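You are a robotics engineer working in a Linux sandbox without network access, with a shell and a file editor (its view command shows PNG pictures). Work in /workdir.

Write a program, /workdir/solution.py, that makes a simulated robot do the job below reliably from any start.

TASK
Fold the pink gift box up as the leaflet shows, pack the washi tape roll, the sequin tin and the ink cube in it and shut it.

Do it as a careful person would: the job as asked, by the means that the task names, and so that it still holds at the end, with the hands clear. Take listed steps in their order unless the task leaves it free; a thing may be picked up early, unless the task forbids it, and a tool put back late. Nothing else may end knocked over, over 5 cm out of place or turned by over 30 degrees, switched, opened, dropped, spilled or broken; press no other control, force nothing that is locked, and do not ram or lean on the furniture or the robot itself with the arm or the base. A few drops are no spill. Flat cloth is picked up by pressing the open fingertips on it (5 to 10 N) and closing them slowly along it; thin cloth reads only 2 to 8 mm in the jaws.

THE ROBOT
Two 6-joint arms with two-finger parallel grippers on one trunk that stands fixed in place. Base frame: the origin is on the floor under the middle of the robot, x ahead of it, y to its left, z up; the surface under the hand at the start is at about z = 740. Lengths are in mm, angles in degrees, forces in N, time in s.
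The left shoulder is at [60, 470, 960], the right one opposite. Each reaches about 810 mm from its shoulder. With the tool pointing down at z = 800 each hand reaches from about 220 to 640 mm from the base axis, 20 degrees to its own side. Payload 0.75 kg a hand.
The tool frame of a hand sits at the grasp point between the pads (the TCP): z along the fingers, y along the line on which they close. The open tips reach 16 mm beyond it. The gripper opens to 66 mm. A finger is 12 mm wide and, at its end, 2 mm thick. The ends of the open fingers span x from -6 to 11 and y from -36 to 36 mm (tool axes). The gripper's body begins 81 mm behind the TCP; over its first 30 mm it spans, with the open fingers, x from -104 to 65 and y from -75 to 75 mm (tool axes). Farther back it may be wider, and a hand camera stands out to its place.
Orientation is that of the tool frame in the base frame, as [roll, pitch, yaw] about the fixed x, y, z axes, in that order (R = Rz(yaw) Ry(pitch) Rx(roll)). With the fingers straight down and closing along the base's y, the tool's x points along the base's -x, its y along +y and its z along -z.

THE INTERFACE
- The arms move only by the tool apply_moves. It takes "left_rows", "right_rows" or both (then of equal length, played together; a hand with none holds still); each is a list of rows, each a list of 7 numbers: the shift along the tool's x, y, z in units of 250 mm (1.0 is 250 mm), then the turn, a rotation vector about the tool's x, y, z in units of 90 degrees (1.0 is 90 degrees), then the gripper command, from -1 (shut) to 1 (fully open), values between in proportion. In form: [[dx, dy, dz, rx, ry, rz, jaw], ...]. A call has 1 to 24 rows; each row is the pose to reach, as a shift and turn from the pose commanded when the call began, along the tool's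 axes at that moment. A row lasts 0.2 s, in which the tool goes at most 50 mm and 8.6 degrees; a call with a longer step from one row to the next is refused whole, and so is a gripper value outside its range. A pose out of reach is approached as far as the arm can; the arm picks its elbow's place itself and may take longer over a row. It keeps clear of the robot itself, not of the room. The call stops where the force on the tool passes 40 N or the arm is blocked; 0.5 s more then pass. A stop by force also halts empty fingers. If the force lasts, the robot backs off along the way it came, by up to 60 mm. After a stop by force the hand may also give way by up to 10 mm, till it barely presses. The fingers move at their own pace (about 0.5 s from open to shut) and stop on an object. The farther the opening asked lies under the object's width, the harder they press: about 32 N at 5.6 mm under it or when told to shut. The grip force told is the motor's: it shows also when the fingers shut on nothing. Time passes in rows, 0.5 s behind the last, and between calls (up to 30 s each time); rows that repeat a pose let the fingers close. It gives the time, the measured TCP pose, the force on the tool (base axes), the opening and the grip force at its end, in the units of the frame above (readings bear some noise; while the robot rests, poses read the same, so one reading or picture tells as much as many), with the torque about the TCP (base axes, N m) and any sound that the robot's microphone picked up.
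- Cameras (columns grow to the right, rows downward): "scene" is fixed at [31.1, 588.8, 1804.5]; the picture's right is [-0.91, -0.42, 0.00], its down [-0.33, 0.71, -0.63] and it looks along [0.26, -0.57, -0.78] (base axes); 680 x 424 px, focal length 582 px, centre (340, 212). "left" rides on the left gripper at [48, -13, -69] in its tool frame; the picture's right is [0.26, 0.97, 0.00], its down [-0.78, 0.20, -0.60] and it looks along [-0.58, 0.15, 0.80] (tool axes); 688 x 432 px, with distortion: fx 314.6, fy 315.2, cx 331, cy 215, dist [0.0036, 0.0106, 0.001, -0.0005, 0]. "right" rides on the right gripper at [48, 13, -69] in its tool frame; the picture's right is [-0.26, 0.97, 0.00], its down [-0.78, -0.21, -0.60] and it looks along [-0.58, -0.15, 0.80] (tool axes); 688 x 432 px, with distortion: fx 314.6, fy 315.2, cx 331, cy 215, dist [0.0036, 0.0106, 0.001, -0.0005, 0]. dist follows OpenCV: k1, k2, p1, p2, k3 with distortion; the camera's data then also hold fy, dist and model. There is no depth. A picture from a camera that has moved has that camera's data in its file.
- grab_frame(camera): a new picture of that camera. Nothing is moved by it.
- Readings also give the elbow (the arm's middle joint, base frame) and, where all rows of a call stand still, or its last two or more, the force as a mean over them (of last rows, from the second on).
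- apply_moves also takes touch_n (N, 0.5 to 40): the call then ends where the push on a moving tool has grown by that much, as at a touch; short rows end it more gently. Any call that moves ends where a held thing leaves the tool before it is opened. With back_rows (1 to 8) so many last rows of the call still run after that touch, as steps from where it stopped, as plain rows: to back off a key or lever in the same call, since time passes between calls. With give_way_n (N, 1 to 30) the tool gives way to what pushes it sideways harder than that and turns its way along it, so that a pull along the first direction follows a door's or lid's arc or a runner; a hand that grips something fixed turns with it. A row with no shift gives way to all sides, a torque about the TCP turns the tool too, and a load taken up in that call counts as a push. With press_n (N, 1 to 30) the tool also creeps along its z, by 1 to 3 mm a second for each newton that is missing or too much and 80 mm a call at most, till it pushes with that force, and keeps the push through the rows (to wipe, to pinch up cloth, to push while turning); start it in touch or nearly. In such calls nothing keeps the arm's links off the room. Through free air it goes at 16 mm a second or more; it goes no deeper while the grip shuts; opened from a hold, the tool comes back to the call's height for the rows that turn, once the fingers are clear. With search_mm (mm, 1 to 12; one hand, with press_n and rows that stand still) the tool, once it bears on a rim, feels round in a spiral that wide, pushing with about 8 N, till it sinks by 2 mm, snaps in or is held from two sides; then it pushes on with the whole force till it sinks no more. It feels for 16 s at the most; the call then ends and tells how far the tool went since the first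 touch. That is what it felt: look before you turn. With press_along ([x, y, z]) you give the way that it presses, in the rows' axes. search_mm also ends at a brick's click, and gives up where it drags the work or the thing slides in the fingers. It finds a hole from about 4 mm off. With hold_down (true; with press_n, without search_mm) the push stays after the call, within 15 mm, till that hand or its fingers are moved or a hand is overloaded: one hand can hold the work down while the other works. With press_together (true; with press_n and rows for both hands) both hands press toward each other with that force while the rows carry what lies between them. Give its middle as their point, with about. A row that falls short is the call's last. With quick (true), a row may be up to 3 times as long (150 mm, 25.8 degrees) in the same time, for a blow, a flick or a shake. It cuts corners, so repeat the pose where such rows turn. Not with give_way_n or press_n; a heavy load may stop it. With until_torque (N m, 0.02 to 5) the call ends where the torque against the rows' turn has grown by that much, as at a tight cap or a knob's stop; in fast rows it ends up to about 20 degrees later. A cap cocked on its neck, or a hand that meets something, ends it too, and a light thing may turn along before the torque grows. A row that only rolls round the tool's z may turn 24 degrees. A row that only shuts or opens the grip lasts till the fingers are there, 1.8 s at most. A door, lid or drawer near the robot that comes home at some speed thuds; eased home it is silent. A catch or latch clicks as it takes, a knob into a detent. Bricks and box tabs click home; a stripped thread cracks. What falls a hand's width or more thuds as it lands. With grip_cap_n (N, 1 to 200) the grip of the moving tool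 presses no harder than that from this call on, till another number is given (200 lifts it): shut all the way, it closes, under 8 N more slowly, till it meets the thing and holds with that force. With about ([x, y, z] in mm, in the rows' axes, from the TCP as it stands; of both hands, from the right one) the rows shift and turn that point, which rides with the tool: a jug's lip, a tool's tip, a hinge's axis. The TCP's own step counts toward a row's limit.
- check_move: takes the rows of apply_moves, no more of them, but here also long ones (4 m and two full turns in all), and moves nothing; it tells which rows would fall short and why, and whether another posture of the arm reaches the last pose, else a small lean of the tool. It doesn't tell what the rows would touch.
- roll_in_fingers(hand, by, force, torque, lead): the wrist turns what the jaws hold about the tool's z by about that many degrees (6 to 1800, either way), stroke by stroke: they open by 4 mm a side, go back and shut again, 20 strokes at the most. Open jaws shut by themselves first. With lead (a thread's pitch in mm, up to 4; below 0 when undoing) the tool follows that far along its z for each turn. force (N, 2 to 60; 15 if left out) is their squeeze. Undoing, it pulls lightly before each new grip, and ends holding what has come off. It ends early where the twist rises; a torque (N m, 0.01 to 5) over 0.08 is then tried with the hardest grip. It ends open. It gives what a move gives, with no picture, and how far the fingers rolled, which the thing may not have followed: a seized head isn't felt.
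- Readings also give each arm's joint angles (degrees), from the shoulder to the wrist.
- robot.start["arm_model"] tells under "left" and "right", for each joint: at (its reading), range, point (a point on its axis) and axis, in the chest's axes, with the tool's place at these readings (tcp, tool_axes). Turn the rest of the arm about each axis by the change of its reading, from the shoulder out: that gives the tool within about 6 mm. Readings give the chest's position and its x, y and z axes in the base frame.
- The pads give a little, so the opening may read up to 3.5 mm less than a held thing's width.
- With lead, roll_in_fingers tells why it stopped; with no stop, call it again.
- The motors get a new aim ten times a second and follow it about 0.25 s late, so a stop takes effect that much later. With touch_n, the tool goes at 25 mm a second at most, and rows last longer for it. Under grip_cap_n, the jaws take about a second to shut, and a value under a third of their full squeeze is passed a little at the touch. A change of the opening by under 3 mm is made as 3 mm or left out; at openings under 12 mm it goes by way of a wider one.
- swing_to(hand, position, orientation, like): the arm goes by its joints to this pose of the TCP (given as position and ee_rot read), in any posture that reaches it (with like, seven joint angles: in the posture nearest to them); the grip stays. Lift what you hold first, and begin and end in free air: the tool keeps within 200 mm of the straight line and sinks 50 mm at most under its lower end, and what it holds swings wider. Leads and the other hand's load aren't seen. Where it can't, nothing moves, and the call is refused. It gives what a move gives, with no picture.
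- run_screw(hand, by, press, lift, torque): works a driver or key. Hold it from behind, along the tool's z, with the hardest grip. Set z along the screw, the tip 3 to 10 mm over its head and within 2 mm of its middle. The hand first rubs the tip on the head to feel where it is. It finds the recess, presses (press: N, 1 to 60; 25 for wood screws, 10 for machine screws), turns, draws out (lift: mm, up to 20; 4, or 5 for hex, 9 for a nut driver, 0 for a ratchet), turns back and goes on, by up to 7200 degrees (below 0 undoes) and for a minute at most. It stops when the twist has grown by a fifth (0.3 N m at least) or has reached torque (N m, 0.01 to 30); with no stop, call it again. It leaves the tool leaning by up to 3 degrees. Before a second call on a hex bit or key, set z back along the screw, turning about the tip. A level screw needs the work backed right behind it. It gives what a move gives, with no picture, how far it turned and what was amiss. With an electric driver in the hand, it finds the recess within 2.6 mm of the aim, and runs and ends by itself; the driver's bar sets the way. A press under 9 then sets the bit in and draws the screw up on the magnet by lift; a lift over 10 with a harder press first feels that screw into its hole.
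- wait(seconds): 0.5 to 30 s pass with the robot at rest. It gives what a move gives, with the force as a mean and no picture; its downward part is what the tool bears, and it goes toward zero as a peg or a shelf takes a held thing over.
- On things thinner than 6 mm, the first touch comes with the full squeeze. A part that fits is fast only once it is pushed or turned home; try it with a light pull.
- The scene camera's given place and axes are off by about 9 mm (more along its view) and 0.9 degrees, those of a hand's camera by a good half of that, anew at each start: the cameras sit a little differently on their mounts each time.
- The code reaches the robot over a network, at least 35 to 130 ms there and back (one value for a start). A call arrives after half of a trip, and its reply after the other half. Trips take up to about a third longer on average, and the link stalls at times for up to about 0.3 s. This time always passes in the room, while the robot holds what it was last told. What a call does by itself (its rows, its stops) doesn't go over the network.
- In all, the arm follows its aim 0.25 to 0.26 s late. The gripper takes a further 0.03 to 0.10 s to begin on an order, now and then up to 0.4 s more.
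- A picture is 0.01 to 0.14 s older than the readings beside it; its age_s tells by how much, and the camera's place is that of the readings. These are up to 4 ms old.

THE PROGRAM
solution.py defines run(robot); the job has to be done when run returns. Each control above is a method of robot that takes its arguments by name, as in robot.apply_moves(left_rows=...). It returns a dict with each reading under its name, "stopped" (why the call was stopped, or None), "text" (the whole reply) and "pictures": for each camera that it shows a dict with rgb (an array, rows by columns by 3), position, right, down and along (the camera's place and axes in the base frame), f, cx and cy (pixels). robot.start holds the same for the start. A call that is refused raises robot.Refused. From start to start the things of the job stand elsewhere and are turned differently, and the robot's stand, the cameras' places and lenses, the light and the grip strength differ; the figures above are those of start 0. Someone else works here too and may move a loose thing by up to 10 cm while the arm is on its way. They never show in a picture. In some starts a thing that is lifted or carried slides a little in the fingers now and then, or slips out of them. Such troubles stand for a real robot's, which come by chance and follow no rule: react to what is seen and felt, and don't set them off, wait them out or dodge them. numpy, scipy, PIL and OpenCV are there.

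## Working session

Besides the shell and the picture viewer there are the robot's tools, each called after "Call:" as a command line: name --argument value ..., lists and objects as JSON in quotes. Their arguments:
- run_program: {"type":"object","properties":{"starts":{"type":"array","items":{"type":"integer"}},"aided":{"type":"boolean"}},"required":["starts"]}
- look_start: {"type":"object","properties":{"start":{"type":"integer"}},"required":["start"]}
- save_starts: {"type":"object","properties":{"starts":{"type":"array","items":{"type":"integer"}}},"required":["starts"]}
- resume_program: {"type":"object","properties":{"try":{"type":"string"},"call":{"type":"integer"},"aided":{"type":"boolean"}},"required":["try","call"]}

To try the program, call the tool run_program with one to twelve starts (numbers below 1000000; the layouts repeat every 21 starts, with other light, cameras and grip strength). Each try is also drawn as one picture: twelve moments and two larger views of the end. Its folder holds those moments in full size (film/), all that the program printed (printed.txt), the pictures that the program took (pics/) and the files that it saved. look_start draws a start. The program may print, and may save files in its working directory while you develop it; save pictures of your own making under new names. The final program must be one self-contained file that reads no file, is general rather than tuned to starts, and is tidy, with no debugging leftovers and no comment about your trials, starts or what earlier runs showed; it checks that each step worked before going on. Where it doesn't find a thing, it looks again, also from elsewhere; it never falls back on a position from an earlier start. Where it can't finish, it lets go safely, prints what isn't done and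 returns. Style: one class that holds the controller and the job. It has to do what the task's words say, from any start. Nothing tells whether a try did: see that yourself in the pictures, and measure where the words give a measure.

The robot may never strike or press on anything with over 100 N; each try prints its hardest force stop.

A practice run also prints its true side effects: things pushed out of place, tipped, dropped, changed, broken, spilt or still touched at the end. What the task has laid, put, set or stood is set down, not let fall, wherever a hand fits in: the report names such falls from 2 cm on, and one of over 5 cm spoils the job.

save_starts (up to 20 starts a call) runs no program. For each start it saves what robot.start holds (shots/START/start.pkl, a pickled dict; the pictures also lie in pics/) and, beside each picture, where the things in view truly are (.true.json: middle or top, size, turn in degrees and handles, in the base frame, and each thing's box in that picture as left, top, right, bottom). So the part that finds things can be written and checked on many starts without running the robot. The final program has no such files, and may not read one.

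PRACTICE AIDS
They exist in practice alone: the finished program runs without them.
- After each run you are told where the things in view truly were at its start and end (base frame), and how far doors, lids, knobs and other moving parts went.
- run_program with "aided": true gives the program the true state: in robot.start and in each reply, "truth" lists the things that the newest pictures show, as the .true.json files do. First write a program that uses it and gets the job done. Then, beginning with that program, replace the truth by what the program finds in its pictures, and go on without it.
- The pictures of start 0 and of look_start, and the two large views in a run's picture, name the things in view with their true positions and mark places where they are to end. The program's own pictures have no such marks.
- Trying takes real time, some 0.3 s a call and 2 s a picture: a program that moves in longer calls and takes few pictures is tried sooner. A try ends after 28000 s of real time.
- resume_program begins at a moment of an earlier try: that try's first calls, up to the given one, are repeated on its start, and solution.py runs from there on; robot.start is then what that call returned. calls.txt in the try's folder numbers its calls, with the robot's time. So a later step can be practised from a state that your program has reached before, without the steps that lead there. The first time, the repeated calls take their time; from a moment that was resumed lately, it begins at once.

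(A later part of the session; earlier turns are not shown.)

```bash
cd /workdir && for s in 0 5; do echo "== $s"; grep -v '^  #' runs/078_start$s/trace.txt | cut -c1-170; done
```

```text
== 0
#24 cal True [345.6  62.6  -4.8] gauge [-2.4 -1.4  0.2] offs [-0.3  0.1 -0.2  0.7  1.3  1.1] [ 1.1  0.3 -0.  -3.6  0.6 -2.8] 11s
Trying to move the box to lift the near side: stopped in row 13 (right hand): the force on the tool passed its limit at 40 N (the readings are from after the stop); the c
  at #33 ['<lambda>:1592', 'bring:1070', 'move:75']
#39 t89 move the box to lift the near side (from 28): [400  59  -4] 
Trying to move the box to lift the near side: stopped in row 6 (left hand): the force on the tool passed its limit at 40 N (the readings are from after the stop); the com
  at #44 ['<lambda>:1592', 'bring:1070', 'move:75']
#50 t117 move the box to lift the near side (from 39): [399  61  -3] 
#65 t142 lift the near side (from 50): [400  59  -5]  nS5(7)
#78 t176 move the box to lift the near side (from 65): [419  52   2] 
#94 t208 lift the near side (from 78): [427  48   1]  nS29(28)
#112 t239 lift the far side (from 94): [426  48   2]  fS4(4)
#132 t280 lift the far side (from 112): [410  56   0]  fS23(23)
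#141 t301 stand the far side up (from 132): [406  60   1]  fS62(60)
#152 t331 move the box to stand the near side up (from 141): [429  49   4] 
#161 t351 stand the near side up (from 152): [428  51   5]  nS65(65)
#191 t399 square the far side (from 161): [426  51   6]  fS92(92) fFE-27(-27) fBE-32(-33)
#215 t444 square the near side (from 191): [425  50   6]  nS95(95) nFE-39(-39) nBE-43(-43)
#241 t488 fold the near front ear in (from 215): [453  25   1]  nFE3(4)
#254 t521 move the box to fold the near front ear in (from 241): [427  47   5] 
#280 t566 fold the near front ear in (from 254): [440  32   6]  nFE103(103)
#293 t600 move the box to fold the near back ear in (from 280): [425  44   5] 
#317 t643 fold the near back ear in (from 293): [425  43   5]  nBE90(90)
#330 t677 move the box to fold the far front ear in (from 317): [400  48   4] 
#350 t713 fold the far front ear in (from 330): [399  47   4]  fFE92(93)
#370 t750 fold the far back ear in (from 350): [398  47   4]  fBE93(94)
#385 t783 lift the inner wall (from 370): [399  36   4]  RIM3(8)
#404 t822 lift the inner wall (from 385): [403  24   4]  RIM7(14)
Trying to move the box to lift the inner wall: stopped in row 9 (right hand): the force on the tool passed its limit at 40 N (the readings are from after the stop); the c
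  at #409 ['<lambda>:1592', 'bring:1070', 'move:75']
#415 t850 move the box to lift the inner wall (from 404): [396  44   6]  RIM8(14)
#430 t884 lift the inner wall (from 415): [399  37   6]  RIM14(19)
#447 t917 push the near side upright (from 430): [403  35   4]  nS92(92)
#492 t975 roll the front wall over (from 447): [403  34   4]  FW91(89) RIM77(81) IN84(98) nFE102(90)
#504 t995 slide the box to raise the back wall (from 492): [414  60   0]  RIM77(81) IN84(99) BW0(-0) LID1(0) nFE102(90)
#529 t1046 raise the back wall (from 504): [406  -1   0]  RIM77(81) IN84(100) BW46(45) LID7(8) nFE102(90)
#539 t1063 slide the box to fold the near wing in (from 529): [421  32 -23]  RIM76(81) IN83(100) BW45(45) LID9(8) nFE102(90)
#552 t1096 fold the near wing in (from 539): [420  32 -23]  RIM76(80) IN83(100) nFE102(90) nW71(71)
#563 t1128 fold the far wing in (from 552): [419  33 -22]  RIM75(80) IN82(100) fW68(71) nFE102(90)
#583 t1166 square the near wing (from 563): [418  33 -23]  RIM76(80) IN85(100) fW66(71) nFE102(90) nW97(96)
#603 t1204 square the far wing (from 583): [419  33 -22]  RIM75(80) IN84(100) fW95(99) nFE102(90)
#614 t1218 slide the box to fold the flap in (from 603): [414  11   0]  RIM74(80) IN83(100) BW45 LID5(6) nFE102(90)
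#625 t1249 fold the flap in (from 614): [414  10   1]  RIM75(81) IN83(100) BW41 LID7(8) FLAP66(62) nFE102(90)
#631 t1260 slide the box to pack it (from 625): [395  25 -12]  RIM74(81) IN83(100) BW42(40) LID6(8) FLAP67(62) nFE102(90)
#636 t1269 let go of the box (from 631): [395  25 -12]  RIM75(80) IN84(99) BW37(38) LID8(8) FLAP66(62) nFE102(90)
#662 t1306 pack the washi tape roll (from 636): [395  25 -12]  RIM75(80) IN84(99) nFE102(90)
   packed {'wash': array([-22.5, -24. ])} true {'wash': array([-24.3, -26.7,  13. ]), 'sequ': array([ 112.3, -373.1,   10. ]), 'ink ': array([ 190.4, -331.3,   10. ])}
#685 t1340 pack the sequin tin (from 662): [397  25 -12]  RIM75(80) IN84(99) nFE102(90)
   packed {'wash': array([-22.6, -26.9]), 'sequ': array([41.7, 13.8])} true {'wash': array([-24.6, -27.2,  13. ]), 'sequ': array([37.2,  9.4, 13. ]), 'ink ': array([ 189.
#713 t1379 pack the ink cube (from 685): [398  25 -12]  RIM75(80) IN84(99) nFE102(90)
   packed {'wash': array([-22., -24.]), 'sequ': array([40.3, 13.1]), 'ink ': array([-29.4,  35.4])} true {'wash': array([-24.9, -27.2,  13. ]), 'sequ': array([36.8,  9.5,
== 5
#24 cal True [479.1  29.1 -25.7] gauge [ 5.1 -4.9 -0.7] offs [ 0.1  0.1 -0.4  1.6 -2.   0.7] [-0.7 -0.2  0.3  0.1 -0.5 -1.9] 8s
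#41 t90 move the box to lift the near side (from 28): [438  57  -4] 
#54 t122 move the box to lift the near side (from 41): [426  56   0] 
#69 t148 lift the near side (from 54): [433  54  -2]  nS8(8)
#82 t182 move the box to lift the near side (from 69): [422  52   2] 
#101 t215 lift the near side (from 82): [430  49   1]  nS28(28)
#114 t248 move the box to lift the far side (from 101): [417  52   3] 
#132 t280 lift the far side (from 114): [414  51   5]  fS7(6)
#152 t319 lift the far side (from 132): [403  56   3]  fS25(25)
#161 t338 stand the far side up (from 152): [396  58   3]  fS55(57)
#172 t366 move the box to stand the near side up (from 161): [429  49   4] 
#181 t386 stand the near side up (from 172): [431  47   5]  IN4(-0) nS64(65)
#211 t433 square the far side (from 181): [431  47   6]  fS91(91) fFE-26(-25) fBE-30(-30)
Trying to square the near side: stopped in row 3 (left hand): the force on the tool passed its limit at 40 N (the readings are from after the stop); the commanded pose is
  at #225 ['<lambda>:1606', 'press_side:1166', 'move:75']
#231 t471 square the near side (from 211): [449  46   1]  nS79(80) nFE2(2) nBE-2(-1)
#244 t505 move the box to square the near side (from 231): [426  46   2] 
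Trying to square the near side: stopped in row 4 (left hand): the force on the tool passed its limit at 40 N (the readings are from after the stop); the commanded pose is
  at #254 ['<lambda>:1606', 'press_side:1166', 'move:75']
#260 t537 square the near side (from 244): [453  52  -4]  nS83(83) nFE-10(-10) nBE-10(-10)
#273 t571 move the box to square the near side (from 260): [436  51   1] 
Trying to square the near side: stopped in row 4 (left hand): the force on the tool passed its limit at 41 N (the readings are from after the stop); the commanded pose is
  at #284 ['<lambda>:1606', 'press_side:1166', 'move:75']
#290 t605 square the near side (from 273): [460  60  -5]  nS86(86) nFE-16(-15) nBE-15(-15)
#303 t639 move the box to square the near side (from 290): [434  50   2] 
Trying to square the near side: stopped in row 4 (left hand): the force on the tool passed its limit at 40 N (the readings are from after the stop); the commanded pose is
  at #314 ['<lambda>:1606', 'press_side:1166', 'move:75']
#320 t672 square the near side (from 303): [452  58  -2]  nS89(90) nFE-30(-31) nBE-34(-33)
#333 t707 move the box to fold the near front ear in (from 320): [436  51   2] 
#358 t748 fold the near front ear in (from 333): [436  50   2]  nFE94(95)
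#383 t792 fold the near back ear in (from 358): [437  51   2]  nBE95(94)
#396 t826 move the box to fold the far front ear in (from 383): [404  46   4] 
#416 t862 fold the far front ear in (from 396): [403  46   4]  fFE94(94)
#437 t899 fold the far back ear in (from 416): [404  46   4]  fBE93(93)
#456 t935 lift the inner wall (from 437): [406  38   4]  RIM8(6) IN3(4)
#472 t970 lift the inner wall (from 456): [408  24   3]  RIM16(8) IN5(14)
Trying to move the box to roll the front wall over: stopped in row 8 (right hand): the force on the tool passed its limit at 40 N (the readings are from after the stop); 
  at #477 ['<lambda>:1592', 'bring:1070', 'move:75']
#483 t997 move the box to roll the front wall over (from 472): [402  38   5]  RIM16(8) IN6(14)
#534 t1059 roll the front wall over (from 483): [401  46   5]  FW88(89) RIM59(82) IN100(97) nFE94(90)
#545 t1078 slide the box to raise the back wall (from 534): [417  59   0]  RIM64(83) BW1(-0) LID-1(-0) nFE94(90)
#573 t1130 raise the back wall (from 545): [407   0   1]  RIM63(85) BW54 LID-3(8) FLAP4(-2) nFE94(90)
#580 t1143 slide the box to fold the near wing in (from 573): [422  32 -24]  RIM65(85) IN100(96) BW55 LID-4(8) FLAP3(-2) nFE94(90)
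#592 t1175 fold the near wing in (from 580): [421  32 -24]  RIM64(85) LID-4(4) nFE94(90) nW65(70)
#608 t1211 fold the far wing in (from 592): [423  33 -24]  RIM63(86) fW67(70) nFE94(90)
#629 t1251 square the near wing (from 608): [422  33 -24]  RIM66(87) IN100(94) nFE94(90) nW95(97)
#649 t1288 square the far wing (from 629): [422  32 -24]  RIM65(87) IN99(93) fW98(99) nFE94(90)
#656 t1298 slide the box to fold the flap in (from 649): [411  11   0] ERR[0.7 2.8 0.1] RIM63(87) BW44 LID7(7) nFE94(90)
#669 t1330 fold the flap in (from 656): [410   7   1] ERR[ 0.7 -2.8  0.4] FW85(90) RIM66(88) IN100(93) BW46 LID3(7) FLAP65(62) nFE94(90)
#676 t1342 slide the box to pack it (from 669): [394  25 -12] ERR[-0.5 -4.5  0.2] FW82(90) RIM66(88) IN100(93) BW52 LID-2(7) FLAP66(62) nFE94(90)
#681 t1351 let go of the box (from 676): [394  30 -12]  RIM65(87) IN99(92) BW39(38) LID6(7) nFE94(90)
```

```bash
cd /workdir && awk '/stand the near side up \(/{f=1} f{print} /square the near side \(/{n++; if(n==1) exit}' runs/078_start0/trace.txt | cut -c1-150; echo; awk '/square the far side \(/{f=1} f{print} /^#.* square the near side \(/{n++; if(n==3) exit}' runs/078_start5/trace.txt | cut -c1-150
```

```text
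#152 t331 move the box to stand the near side up (from 141): [429  49   4] 
#161 t351 stand the near side up (from 152): [428  51   5]  nS65(65)
  #168 press_side:1163 l [57, 36, 33] F [9, -5, 0] op 0.0 25 fS136 fFE-3 fBE-3 [430.  52.   5.] 0
  #170 press_side:1166 l [65, 47, 19] F [12, -1, 14] op 0.0 25 fS144 fFE-21 fBE-21 [430.  52.   5.] 0
  #172 press_side:1166 l [64, 48, 17] F [12, -2, 15] op 0.0 25 fS147 fFE-30 fBE-30 [430.  52.   5.] 0
  #174 press_side:1166 l [63, 50, 15] F [9, -2, 16] op 0.0 25 fS152 fFE-47 fBE-47 [430.  52.   5.] 0
  #176 press_side:1166 l [63, 50, 14] F [11, -4, 17] op 0.0 24 fS154 fFE-50 fBE-55 [429.  52.   5.] 0
  #178 press_side:1166 l [62, 50, 14] F [14, -6, 21] op 0.0 25 fBE-56 [429.  52.   5.] 0
  #180 press_side:1166 l [61, 50, 14] F [10, -3, 24] op 0.0 24 fBE-58 [429.  53.   5.] 0
  #182 press_side:1166 l [61, 50, 13] F [11, -4, 30] op 0.0 25 [428.  53.   5.] 0
  #185 press_side:1175 l [95, 35, 85] F [1, -1, -4] op 0.0 25 fS92 fFE-27 fBE-33 [428.  53.   6.] 0
#191 t399 square the far side (from 161): [426  51   6]  fS92(92) fFE-27(-27) fBE-32(-33)
  #198 press_side:1163 l [-58, 33, 32] F [-7, 5, 6] op 0.0 25 nS137 nFE-4 nBE-4 [427.  52.   6.] 0
  #200 press_side:1166 l [-55, 30, 20] F [-9, 9, 22] op 0.0 25 nS153 nFE-48 nBE-48 [428.  52.   6.] 0
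  #202 press_side:1166 l [-53, 30, 16] F [-5, 2, 17] op 0.0 25 nS159 nFE-70 nBE-73 [428.  52.   6.] 0
  #204 press_side:1166 l [-52, 30, 15] F [-2, -2, 17] op 0.0 25 [428.  52.   6.] 0
  #206 press_side:1166 l [-52, 30, 15] F [-3, -1, 21] op 0.0 26 nBE-75 [428.  52.   6.] 0
  #209 press_side:1175 l [-91, 33, 89] F [1, -1, -5] op 0.0 25 nS95 nFE-39 nBE-43 [428.  51.   5.] 0
#215 t444 square the near side (from 191): [425  50   6]  nS95(95) nFE-39(-39) nBE-43(-43)

#211 t433 square the far side (from 181): [431  47   6]  fS91(91) fFE-26(-25) fBE-30(-30)
  #218 press_side:1163 l [-60, 35, 30] F [-7, 5, 7] op 0.0 24 nS136 nFE-3 nBE-3 [425.  53.   6.] 0
  #220 press_side:1166 l [-77, 25, 12] F [-13, 3, 17] op 0.0 23 nS141 nFE-14 nBE-14 [425.  53.   6.] 0
  #222 press_side:1166 l [-80, 24, 10] F [-14, 2, 18] op 0.0 23 [425.  53.   6.] 0
  #224 press_side:1166 l [-87, 23, 3] F [-1, 0, 0] op 0.0 0 nS109 nFE3 nBE-1 [428.  53.   5.] 0
Trying to square the near side: stopped in row 3 (left hand): the force on the tool passed its limit at 40 N (the readings are from after the stop); t
  at #225 ['<lambda>:1606', 'press_side:1166', 'move:75']
#231 t471 square the near side (from 211): [449  46   1]  nS79(80) nFE2(2) nBE-2(-1)
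#244 t505 move the box to square the near side (from 231): [426  46   2] 
  #251 press_side:1163 l [-61, 36, 29] F [-7, 3, 5] op 0.0 26 nS137 nFE-4 nBE-4 [420.  51.   2.] 0
  #253 press_side:1166 l [-58, 30, 25] F [-1, 1, 3] op 0.0 0 nS143 nFE-23 nBE-23 [422.  50.   2.] 0
Trying to square the near side: stopped in row 4 (left hand): the force on the tool passed its limit at 40 N (the readings are from after the stop); t
  at #254 ['<lambda>:1606', 'press_side:1166', 'move:75']
#260 t537 square the near side (from 244): [453  52  -4]  nS83(83) nFE-10(-10) nBE-10(-10)
```

```bash
cd /workdir && awk '/square the far side \(/{f=1} f{print} /^#.* square the near side \(/{n++; if(n==2) exit}' runs/078_start2/trace.txt | cut -c1-150; echo;  awk '/square the far side \(/{f=1} f{print} /^#.* square the near side \(/{n++; if(n==1) exit}' runs/078_start4/trace.txt | cut -c1-150
```

```text
#199 t408 square the far side (from 166): [425  48   7]  fS92(92) fFE-26(-26) fBE-32(-31)
  #207 press_side:1163 l [-61, 34, 29] F [-7, 4, 6] op 0.0 22 nS136 nFE-2 nBE-2 [421.  47.   7.] 0
  #209 press_side:1166 l [-79, 25, 11] F [-15, 5, 16] op 0.0 22 nS139 nFE-10 nBE-10 [421.  47.   7.] 0
  #211 press_side:1166 l [-86, 26, 3] F [-10, -1, 4] op 0.0 22 nS111 nFE3 nBE-1 [422.  47.   7.] 0
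  #214 press_side:1175 l [-92, 35, 85] F [0, -2, -4] op 0.0 22 nS77 nFE1 [425.  46.   5.] 0
#220 t449 square the near side (from 199): [431  49   5]  nS78(77) nFE1(1) nBE-2(-1)
  #229 press_side:1163 l [-60, 35, 30] F [-7, 5, 5] op 0.0 22 nS136 nFE-4 nBE-4 [426.  47.   5.] 0
  #231 press_side:1166 l [-83, 22, 7] F [-16, 2, 17] op 0.0 22 [427.  47.   5.] 0
  #233 press_side:1166 l [-85, 23, 2] F [-12, 1, 15] op 0.0 22 nS110 nFE2 nBE-1 [428.  46.   4.] 0
  #236 press_side:1175 l [-91, 37, 85] F [1, 0, -5] op 0.0 22 nS79 [431.  46.   3.] 0
#242 t492 square the near side (from 220): [435  48   3]  nS80(79) nFE1(1) nBE-2(-1)

#205 t441 square the far side (from 175): [424  46   8]  fS91(92) fFE-25(-25) fBE-29(-30)
  #213 press_side:1163 l [-59, 33, 32] F [-6, 4, 5] op 0.0 25 nS135 nFE-2 nBE-2 [423.  40.   7.] 0
  #215 press_side:1166 l [-74, 24, 14] F [-12, 3, 14] op 0.0 25 nS141 nFE-14 nBE-14 [423.  40.   7.] 0
  #217 press_side:1166 l [-73, 24, 14] F [-11, 3, 17] op 0.0 25 nS142 nFE-17 nBE-17 [423.  40.   7.] 0
  #219 press_side:1166 l [-73, 23, 13] F [-8, 0, 18] op 0.0 26 nS144 nFE-21 nBE-21 [423.  40.   7.] 0
  #221 press_side:1166 l [-73, 23, 13] F [-8, -1, 20] op 0.0 25 nFE-23 nBE-23 [423.  40.   7.] 0
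  #223 press_side:1166 l [-73, 23, 13] F [-8, -2, 21] op 0.0 25 nS146 nFE-26 nBE-26 [423.  40.   7.] 0
  #225 press_side:1166 l [-73, 23, 12] F [-6, -5, 22] op 0.0 25 nFE-28 nBE-28 [423.  40.   7.] 0
  #227 press_side:1166 l [-72, 23, 12] F [-7, -3, 27] op 0.0 25 nS147 nFE-29 [423.  40.   7.] 0
  #230 press_side:1175 l [-93, 34, 89] F [0, -1, -4] op 0.0 25 nS89 nFE-18 nBE-18 [424.  40.   7.] 0
#236 t494 square the near side (from 205): [424  46   8]  nS89(89) nFE-18(-18) nBE-16(-18)
```

```bash
cd /workdir && awk '/square the near side \(/{f=1} f{print} /^#.* fold the near back ear in \(/{exit}' runs/078_start0/trace.txt | cut -c1-150; echo; awk '/push the near side upright \(/{f=1} f{print} /^#.* roll the front wall over \(/{exit}' runs/078_start0/trace.txt | cut -c1-150; echo; awk '/move the box to roll the front wall over \(/{f=1} f{print} /^#[0-9]* t[0-9]* roll the front wall over \(/{exit}' runs/078_start5/trace.txt | cut -c1-150
```

```text
#215 t444 square the near side (from 191): [425  50   6]  nS95(95) nFE-39(-39) nBE-43(-43)
  #223 fold_ear:1212 l [-79, 101, 12] F [-14, 17, 18] op 46.0 0 FW-4 RIM2 IN2 nS104 nFE22 [437.  42.   3.] 1
  #225 fold_ear:1212 l [-66, 71, 9] F [-16, 26, 16] op 39.9 0 FW-6 RIM3 BW2 nS106 nFE24 [453.  28.   2.] 1
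  #227 fold_ear:1212 l [-78, 38, 9] F [-7, 13, 7] op 21.7 0 FW-1 RIM1 BW0 nS97 [455.  26.   2.] 0
  #235 fold_ear:1217 l [-60, 89, 72] F [4, -4, -5] op 48.3 0 nS95 nFE4 [456.  26.   1.] 0
#241 t488 fold the near front ear in (from 215): [453  25   1]  nFE3(4)
#254 t521 move the box to fold the near front ear in (from 241): [427  47   5] 
  #262 fold_ear:1212 l [-80, 99, 12] F [-13, 16, 15] op 46.0 0 FW-2 nS98 nFE23 [439.  40.   3.] 0
  #264 fold_ear:1212 l [-68, 57, 10] F [-3, 4, 2] op 41.4 0 FW-0 nS92 nFE82 [451.  29.   2.] 0
  #266 fold_ear:1212 l [-67, 36, 12] F [1, 3, -1] op 16.7 1 nS82 nFE172 [451.  29.   2.] 0
  #274 fold_ear:1217 l [-99, 70, 64] F [4, -4, -5] op 47.9 0 nFE103 nBE-38 [442.  34.   5.] 0
#280 t566 fold the near front ear in (from 254): [440  32   6]  nFE103(103)
#293 t600 move the box to fold the near back ear in (from 280): [425  44   5] 

#447 t917 push the near side upright (from 430): [403  35   4]  nS92(92)
  #455 roll_front:1282 l [1, 77, 58] F [-5, 4, 4] op 52.4 1 FW76 RIM50 IN16 [406.  36.   4.] 0
  #457 roll_front:1282 l [2, 66, 44] F [-4, 5, 4] op 55.9 1 FW84 RIM75 [406.  36.   4.] 0
  #459 roll_front:1282 l [2, 66, 38] F [-7, 7, 14] op 55.1 0 RIM89 IN19 [406.  36.   4.] 0
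  #461 roll_front:1282 l [2, 61, 37] F [-7, 8, 18] op 39.5 0 RIM76 IN43 nFE100 [406.  36.   4.] 0
  #463 roll_front:1282 l [2, 58, 29] F [1, -2, 13] op 29.3 2 FW91 RIM59 IN76 [406.  36.   4.] 0
  #465 roll_front:1282 l [2, 63, 19] F [0, -2, 5] op 21.3 1 FW88 RIM80 IN79 fFE90 nFE90 [406.  36.   4.] 0
  #467 seat_tabs:1301 l [0, 61, 13] F [0, -2, 3] op 31.2 1 IN72 [406.  36.   4.] 0
  #469 seat_tabs:1303 l [0, 68, 12] F [3, -4, 0] op 8.4 24 FW90 RIM70 IN110 [406.  36.   4.] 0
  #471 seat_tabs:1311 l [0, 68, 12] F [7, -11, 16] op 8.4 24 [406.  36.   4.] 0
  #473 seat_tabs:1312 l [0, 68, 12] F [-2, 3, 16] op 8.4 24
  #473 seat_tabs:1312 r [-1, -43, 2] F [1, 2, 17] op 0.0 25 RIM71 IN109 [405.  36.   4.] 0
  #475 seat_tabs:1313 l [-1, 68, 50] F [0, -1, -5] op 24.3 0 IN108 [405.  36.   4.] 0
  #477 seat_tabs:1314 l [1, 66, 56] F [2, -3, -2] op 0.0 22 [405.  36.   3.] 0
  #484 seat_tabs:1316 l [0, 66, 48] F [1, -1, 16] op 0.0 23 RIM81 IN98 [405.  36.   3.] 0 heard: click, click
  #486 seat_tabs:1317 l [0, 66, 89] F [1, -1, -4] op 0.0 23 [405.  36.   3.] 0
#492 t975 roll the front wall over (from 447): [403  34   4]  FW91(89) RIM77(81) IN84(98) nFE102(90)

#483 t997 move the box to roll the front wall over (from 472): [402  38   5]  RIM16(8) IN6(14)
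  #496 roll_front:1282 l [2, 77, 59] F [-4, 3, 6] op 52.9 1 FW80 RIM28 IN32 [397.  42.   5.] 0
  #498 roll_front:1282 l [2, 64, 46] F [-2, 3, 6] op 56.1 1 FW90 RIM50 IN36 [397.  42.   5.] 0
  #500 roll_front:1282 l [2, 68, 33] F [-4, 5, 5] op 53.4 1 FW86 RIM85 nFE93 [397.  42.   5.] 0
  #502 roll_front:1282 l [2, 66, 28] F [-3, 3, 5] op 40.5 1 FW88 RIM97 IN39 fFE90 nFE90 [397.  43.   5.] 0
  #504 roll_front:1282 l [-1, 63, 22] F [-1, -1, 6] op 30.8 2 IN48 [397.  43.   5.] 0
  #507 roll_front:1282 l [-1, 63, 19] F [2, -1, 6] op 21.1 3 IN60 [397.  43.   5.] 0
  #509 seat_tabs:1301 l [-1, 59, 15] F [0, 0, 3] op 31.3 0 IN50 [397.  43.   5.] 0
  #513 seat_tabs:1303 l [0, 67, 14] F [4, -5, -3] op 17.9 21 RIM82 IN84 [396.  45.   5.] 1
  #515 seat_tabs:1308 l [0, 73, 13] F [-3, -1, 10] op 10.4 16
  #515 seat_tabs:1308 r [-2, -41, 4] F [-1, 3, 5] op 0.0 26 FW90 RIM70 IN108 [396.  48.   5.] 0
  #517 seat_tabs:1311 l [0, 75, 9] F [-1, -3, 23] op 8.7 16 RIM82 IN99 [396.  48.   5.] 0 heard: click, click
  #519 seat_tabs:1312 l [1, 73, 8] F [-4, 4, 11] op 8.7 15
  #519 seat_tabs:1312 r [0, -41, 6] F [-4, -3, 1] op 0.0 26 [396.  47.   5.] 0
  #521 seat_tabs:1313 l [-1, 65, 54] F [1, -1, -4] op 24.1 0 IN97 [397.  46.   5.] 0
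  #523 seat_tabs:1314 l [1, 66, 57] F [1, -2, -4] op 0.0 26 [397.  46.   5.] 0
  #526 seat_tabs:1316 l [-4, 68, 40] F [2, -3, 5] op 0.0 26 [396.  49.   5.] 0
  #528 seat_tabs:1317 l [-3, 65, 88] F [0, -1, -5] op 0.0 25 [395.  50.   6.] 0
#534 t1059 roll the front wall over (from 483): [401  46   5]  FW88(89) RIM59(82) IN100(97) nFE94(90)
```

```bash
cd /workdir && awk '/^#.* fold the far back ear in \(/{f=1} f{print} /^#[0-9]* t[0-9]* roll the front wall over \(/{n++; if(n==2) exit}' runs/078_start4/trace.txt | cut -c1-150; grep -v '^  #' runs/078_start4/trace.txt | cut -c1-120 | head -40
```

```text
#347 t708 fold the far back ear in (from 325): [398  47   6]  fBE93(94)
#362 t742 lift the inner wall (from 347): [403  34   6]  RIM8(3) IN1(10)
#380 t780 lift the inner wall (from 362): [405  17   6]  RIM19(3) IN4(25)
Trying to move the box to roll the front wall over: stopped in row 6 (right hand): the force on the tool passed its limit at 40 N (the readings are fr
  at #385 ['<lambda>:1592', 'bring:1070', 'move:75']
#391 t808 move the box to roll the front wall over (from 380): [401  32   6]  RIM19(3) IN4(25) LID4(0)
#404 t843 move the box to roll the front wall over (from 391): [399  45   7]  RIM21(3) IN7(25)
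  #411 press_side:1163 l [-89, 36, 37] F [-6, 6, 4] op 0.0 25 nS92 [399.  40.   6.] 0
  #418 press_side:1175 l [-78, 43, 86] F [0, -1, -4] op 0.0 24 nS89 [405.  38.   3.] 0
#424 t878 push the near side upright (from 404): [406  44   4]  RIM20(3) IN7(25) nS89(89)
  #433 roll_front:1282 l [-1, 77, 57] F [-3, 4, 5] op 51.7 1 FW79 RIM16 IN51 [404.  37.   3.] 0
  #435 roll_front:1282 l [-1, 65, 44] F [-4, 5, 5] op 55.9 0 FW91 RIM19 IN75 [404.  37.   3.] 0
  #437 roll_front:1282 l [-2, 69, 32] F [-2, 2, 5] op 53.0 0 IN109 [404.  37.   3.] 0
  #439 roll_front:1282 l [-2, 65, 26] F [-4, 4, 3] op 40.5 1 FW87 RIM17 IN124 fFE90 [404.  37.   3.] 0
  #441 roll_front:1282 l [-3, 63, 22] F [0, -2, 4] op 30.6 1 FW89 IN131 [404.  37.   3.] 0
  #443 roll_front:1282 l [-3, 61, 20] F [0, -1, 7] op 22.9 1 FW90 RIM16 IN136 [404.  37.   3.] 0
  #445 seat_tabs:1301 l [-3, 61, 12] F [-2, 1, 4] op 31.7 2 RIM14 IN133 [404.  37.   3.] 0
  #449 seat_tabs:1303 l [-1, 64, 7] F [5, -10, 0] op 19.1 20 RIM27 [403.  38.   3.] 0
  #451 seat_tabs:1308 l [-7, 71, 7] F [4, -17, -6] op 8.4 22
  #451 seat_tabs:1308 r [-5, -39, 2] F [2, 7, 26] op 0.0 25 RIM56 IN123 nS91 [399.  40.   4.] 1
  #453 seat_tabs:1311 l [-8, 71, 5] F [6, -16, 4] op 8.4 24 RIM59 IN121 [399.  40.   4.] 0
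  #455 seat_tabs:1312 l [-7, 71, 6] F [-6, 1, 0] op 8.4 24
  #455 seat_tabs:1312 r [-6, -40, 1] F [1, 4, 19] op 0.0 25 [399.  40.   4.] 0
  #457 seat_tabs:1313 l [12, 74, 62] F [2, -1, -4] op 24.2 0 FW52 RIM32 IN78 nS89 [399.  40.   4.] 0
  #459 seat_tabs:1314 l [1, 65, 59] F [-4, 5, 0] op 0.0 25 [399.  40.   4.] 0
  #465 seat_tabs:1316 l [1, 65, 48] F [1, -2, 12] op 0.0 25 FW50 RIM34 IN90 [399.  39.   4.] 0
  #467 seat_tabs:1317 l [0, 66, 88] F [1, -1, -3] op 0.0 25 RIM32 IN78 [399.  39.   4.] 0
#473 t944 roll the front wall over (from 424): [399  45   5]  FW49(50) RIM41(32) IN70(78)
  #480 roll_front:1282 l [0, 80, 45] F [-3, 4, 2] op 35.4 0 FW58 IN81 [399.  39.   4.] 0
  #482 roll_front:1282 l [1, 69, 44] F [-5, 5, 2] op 35.6 0 FW72 IN84 [399.  39.   4.] 0
  #484 roll_front:1282 l [1, 60, 41] F [-5, 7, 2] op 35.6 1 FW84 RIM33 IN85 [399.  39.   4.] 0
  #486 roll_front:1282 l [1, 64, 32] F [1, -3, 7] op 39.2 1 FW81 RIM31 IN101 [399.  39.   4.] 0
  #488 roll_front:1282 l [0, 64, 23] F [-1, -2, 4] op 30.4 0 FW87 RIM39 IN110 [399.  39.   4.] 0
  #490 roll_front:1282 l [0, 64, 19] F [-1, -1, 4] op 22.4 0 FW88 RIM42 IN115 [399.  39.   4.] 0
  #492 seat_tabs:1301 l [-1, 62, 11] F [-1, 2, 6] op 36.5 20 FW76 RIM12 IN101 [399.  39.   4.] 0
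  #497 seat_tabs:1303 l [-1, 65, 11] F [4, -5, -6] op 35.9 31 FW74 RIM8 IN107 [399.  39.   4.] 0
  #499 seat_tabs:1308 l [-1, 70, 9] F [6, -16, -9] op 35.9 30
  #499 seat_tabs:1308 r [0, -43, 2] F [7, 12, 27] op 0.0 26 FW67 RIM14 nFE88 [398.  39.   4.] 0
  #501 seat_tabs:1308 l [-5, 71, 10] F [1, -20, -10] op 35.9 31
  #501 seat_tabs:1308 r [-2, -42, 2] F [9, 19, 26] op 0.0 26 [396.  40.   5.] 1
  #503 seat_tabs:1308 l [-7, 76, 11] F [3, -22, -8] op 36.5 33
  #503 seat_tabs:1308 r [-4, -41, 1] F [4, 20, 26] op 0.0 25 FW64 [394.  41.   5.] 0
  #505 seat_tabs:1311 l [4, 83, 6] F [2, -2, 7] op 21.1 7 FW61 RIM17 IN54 [396.  39.   4.] 0
  #507 seat_tabs:1312 l [3, 76, 6] F [-4, 6, 2] op 11.0 6
  #507 seat_tabs:1312 r [-3, -44, 1] F [-2, -2, 26] op 0.0 25 FW75 RIM9 IN34 [395.  38.   4.] 0
  #509 seat_tabs:1313 l [0, 60, 63] F [0, -1, -4] op 23.8 0 FW63 RIM18 IN67 [395.  38.   4.] 0
  #511 seat_tabs:1314 l [0, 68, 60] F [-3, 4, 9] op 11.0 33 FW53 RIM24 IN72 [395.  38.   4.] 0
  #517 seat_tabs:1316 l [0, 67, 48] F [-1, 1, 14] op 0.0 23 FW40 RIM26 IN101 nFE90 [395.  38.   4.] 0
  #519 seat_tabs:1317 l [0, 65, 88] F [1, -1, -3] op 0.0 23 FW43 RIM21 IN76 [395.  38.   4.] 0
#525 t1012 roll the front wall over (from 473): [396  43   5]  FW45(43) RIM4(21) IN97(76)
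#24 cal True [367.2  32.4  14.6] gauge [1.2 5.4 0.6] offs [-0.6 -0.2  0.4 -1.3  1.2 -0.1] [ 2.   0.8 -0.8 -3.8 -1.8  3.3
#41 t97 move the box to lift the near side (from 28): [400  40  11] 
#54 t132 move the box to lift the near side (from 41): [402  41   9] 
#72 t164 lift the near side (from 54): [404  39   8]  nS3(7)
#92 t202 lift the near side (from 72): [411  36   8]  nS24(28)
#110 t236 lift the far side (from 92): [408  35   9]  fS2(3)
#131 t278 lift the far side (from 110): [400  35  11]  LID4(0) fS17(19)
#144 t313 move the box to lift the far side (from 131): [400  38  10] 
#153 t335 stand the far side up (from 144): [397  38  10]  fS61(60)
#166 t369 move the box to stand the near side up (from 153): [424  42   7] 
#175 t391 stand the near side up (from 166): [426  47   8]  nS65(65)
#205 t441 square the far side (from 175): [424  46   8]  fS91(92) fFE-25(-25) fBE-29(-30)
#236 t494 square the near side (from 205): [424  46   8]  nS89(89) nFE-18(-18) nBE-16(-18)
#258 t536 fold the near front ear in (from 236): [423  46   8]  nFE93(92) nBE-14(-18)
#284 t583 fold the near back ear in (from 258): [425  45   8]  nBE87(90)
#297 t618 move the box to fold the far front ear in (from 284): [401  48   6] 
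#325 t667 fold the far front ear in (from 297): [398  48   7]  fFE94(96)
#347 t708 fold the far back ear in (from 325): [398  47   6]  fBE93(94)
#362 t742 lift the inner wall (from 347): [403  34   6]  RIM8(3) IN1(10)
#380 t780 lift the inner wall (from 362): [405  17   6]  RIM19(3) IN4(25)
Trying to move the box to roll the front wall over: stopped in row 6 (right hand): the force on the tool passed its limi
  at #385 ['<lambda>:1592', 'bring:1070', 'move:75']
#391 t808 move the box to roll the front wall over (from 380): [401  32   6]  RIM19(3) IN4(25) LID4(0)
#404 t843 move the box to roll the front wall over (from 391): [399  45   7]  RIM21(3) IN7(25)
#424 t878 push the near side upright (from 404): [406  44   4]  RIM20(3) IN7(25) nS89(89)
#473 t944 roll the front wall over (from 424): [399  45   5]  FW49(50) RIM41(32) IN70(78)
#525 t1012 roll the front wall over (from 473): [396  43   5]  FW45(43) RIM4(21) IN97(76)
Trying to roll the front wall over: stopped in row 3 (left hand): the force on the tool passed its limit at 43 N (the re
  at #546 ['roll_front:1285', 'seat_tabs:1302', 'settle:825']
#554 t1058 roll the front wall over (from 525): [397  55   4]  FW52(52) RIM51(46) IN72(76)
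#595 t1115 roll the front wall over (from 554): [396  55   4]  FW52(52) RIM44(46) IN77(76)
#615 t1152 push the near side upright (from 595): [401  51   2]  nS89(89)
```

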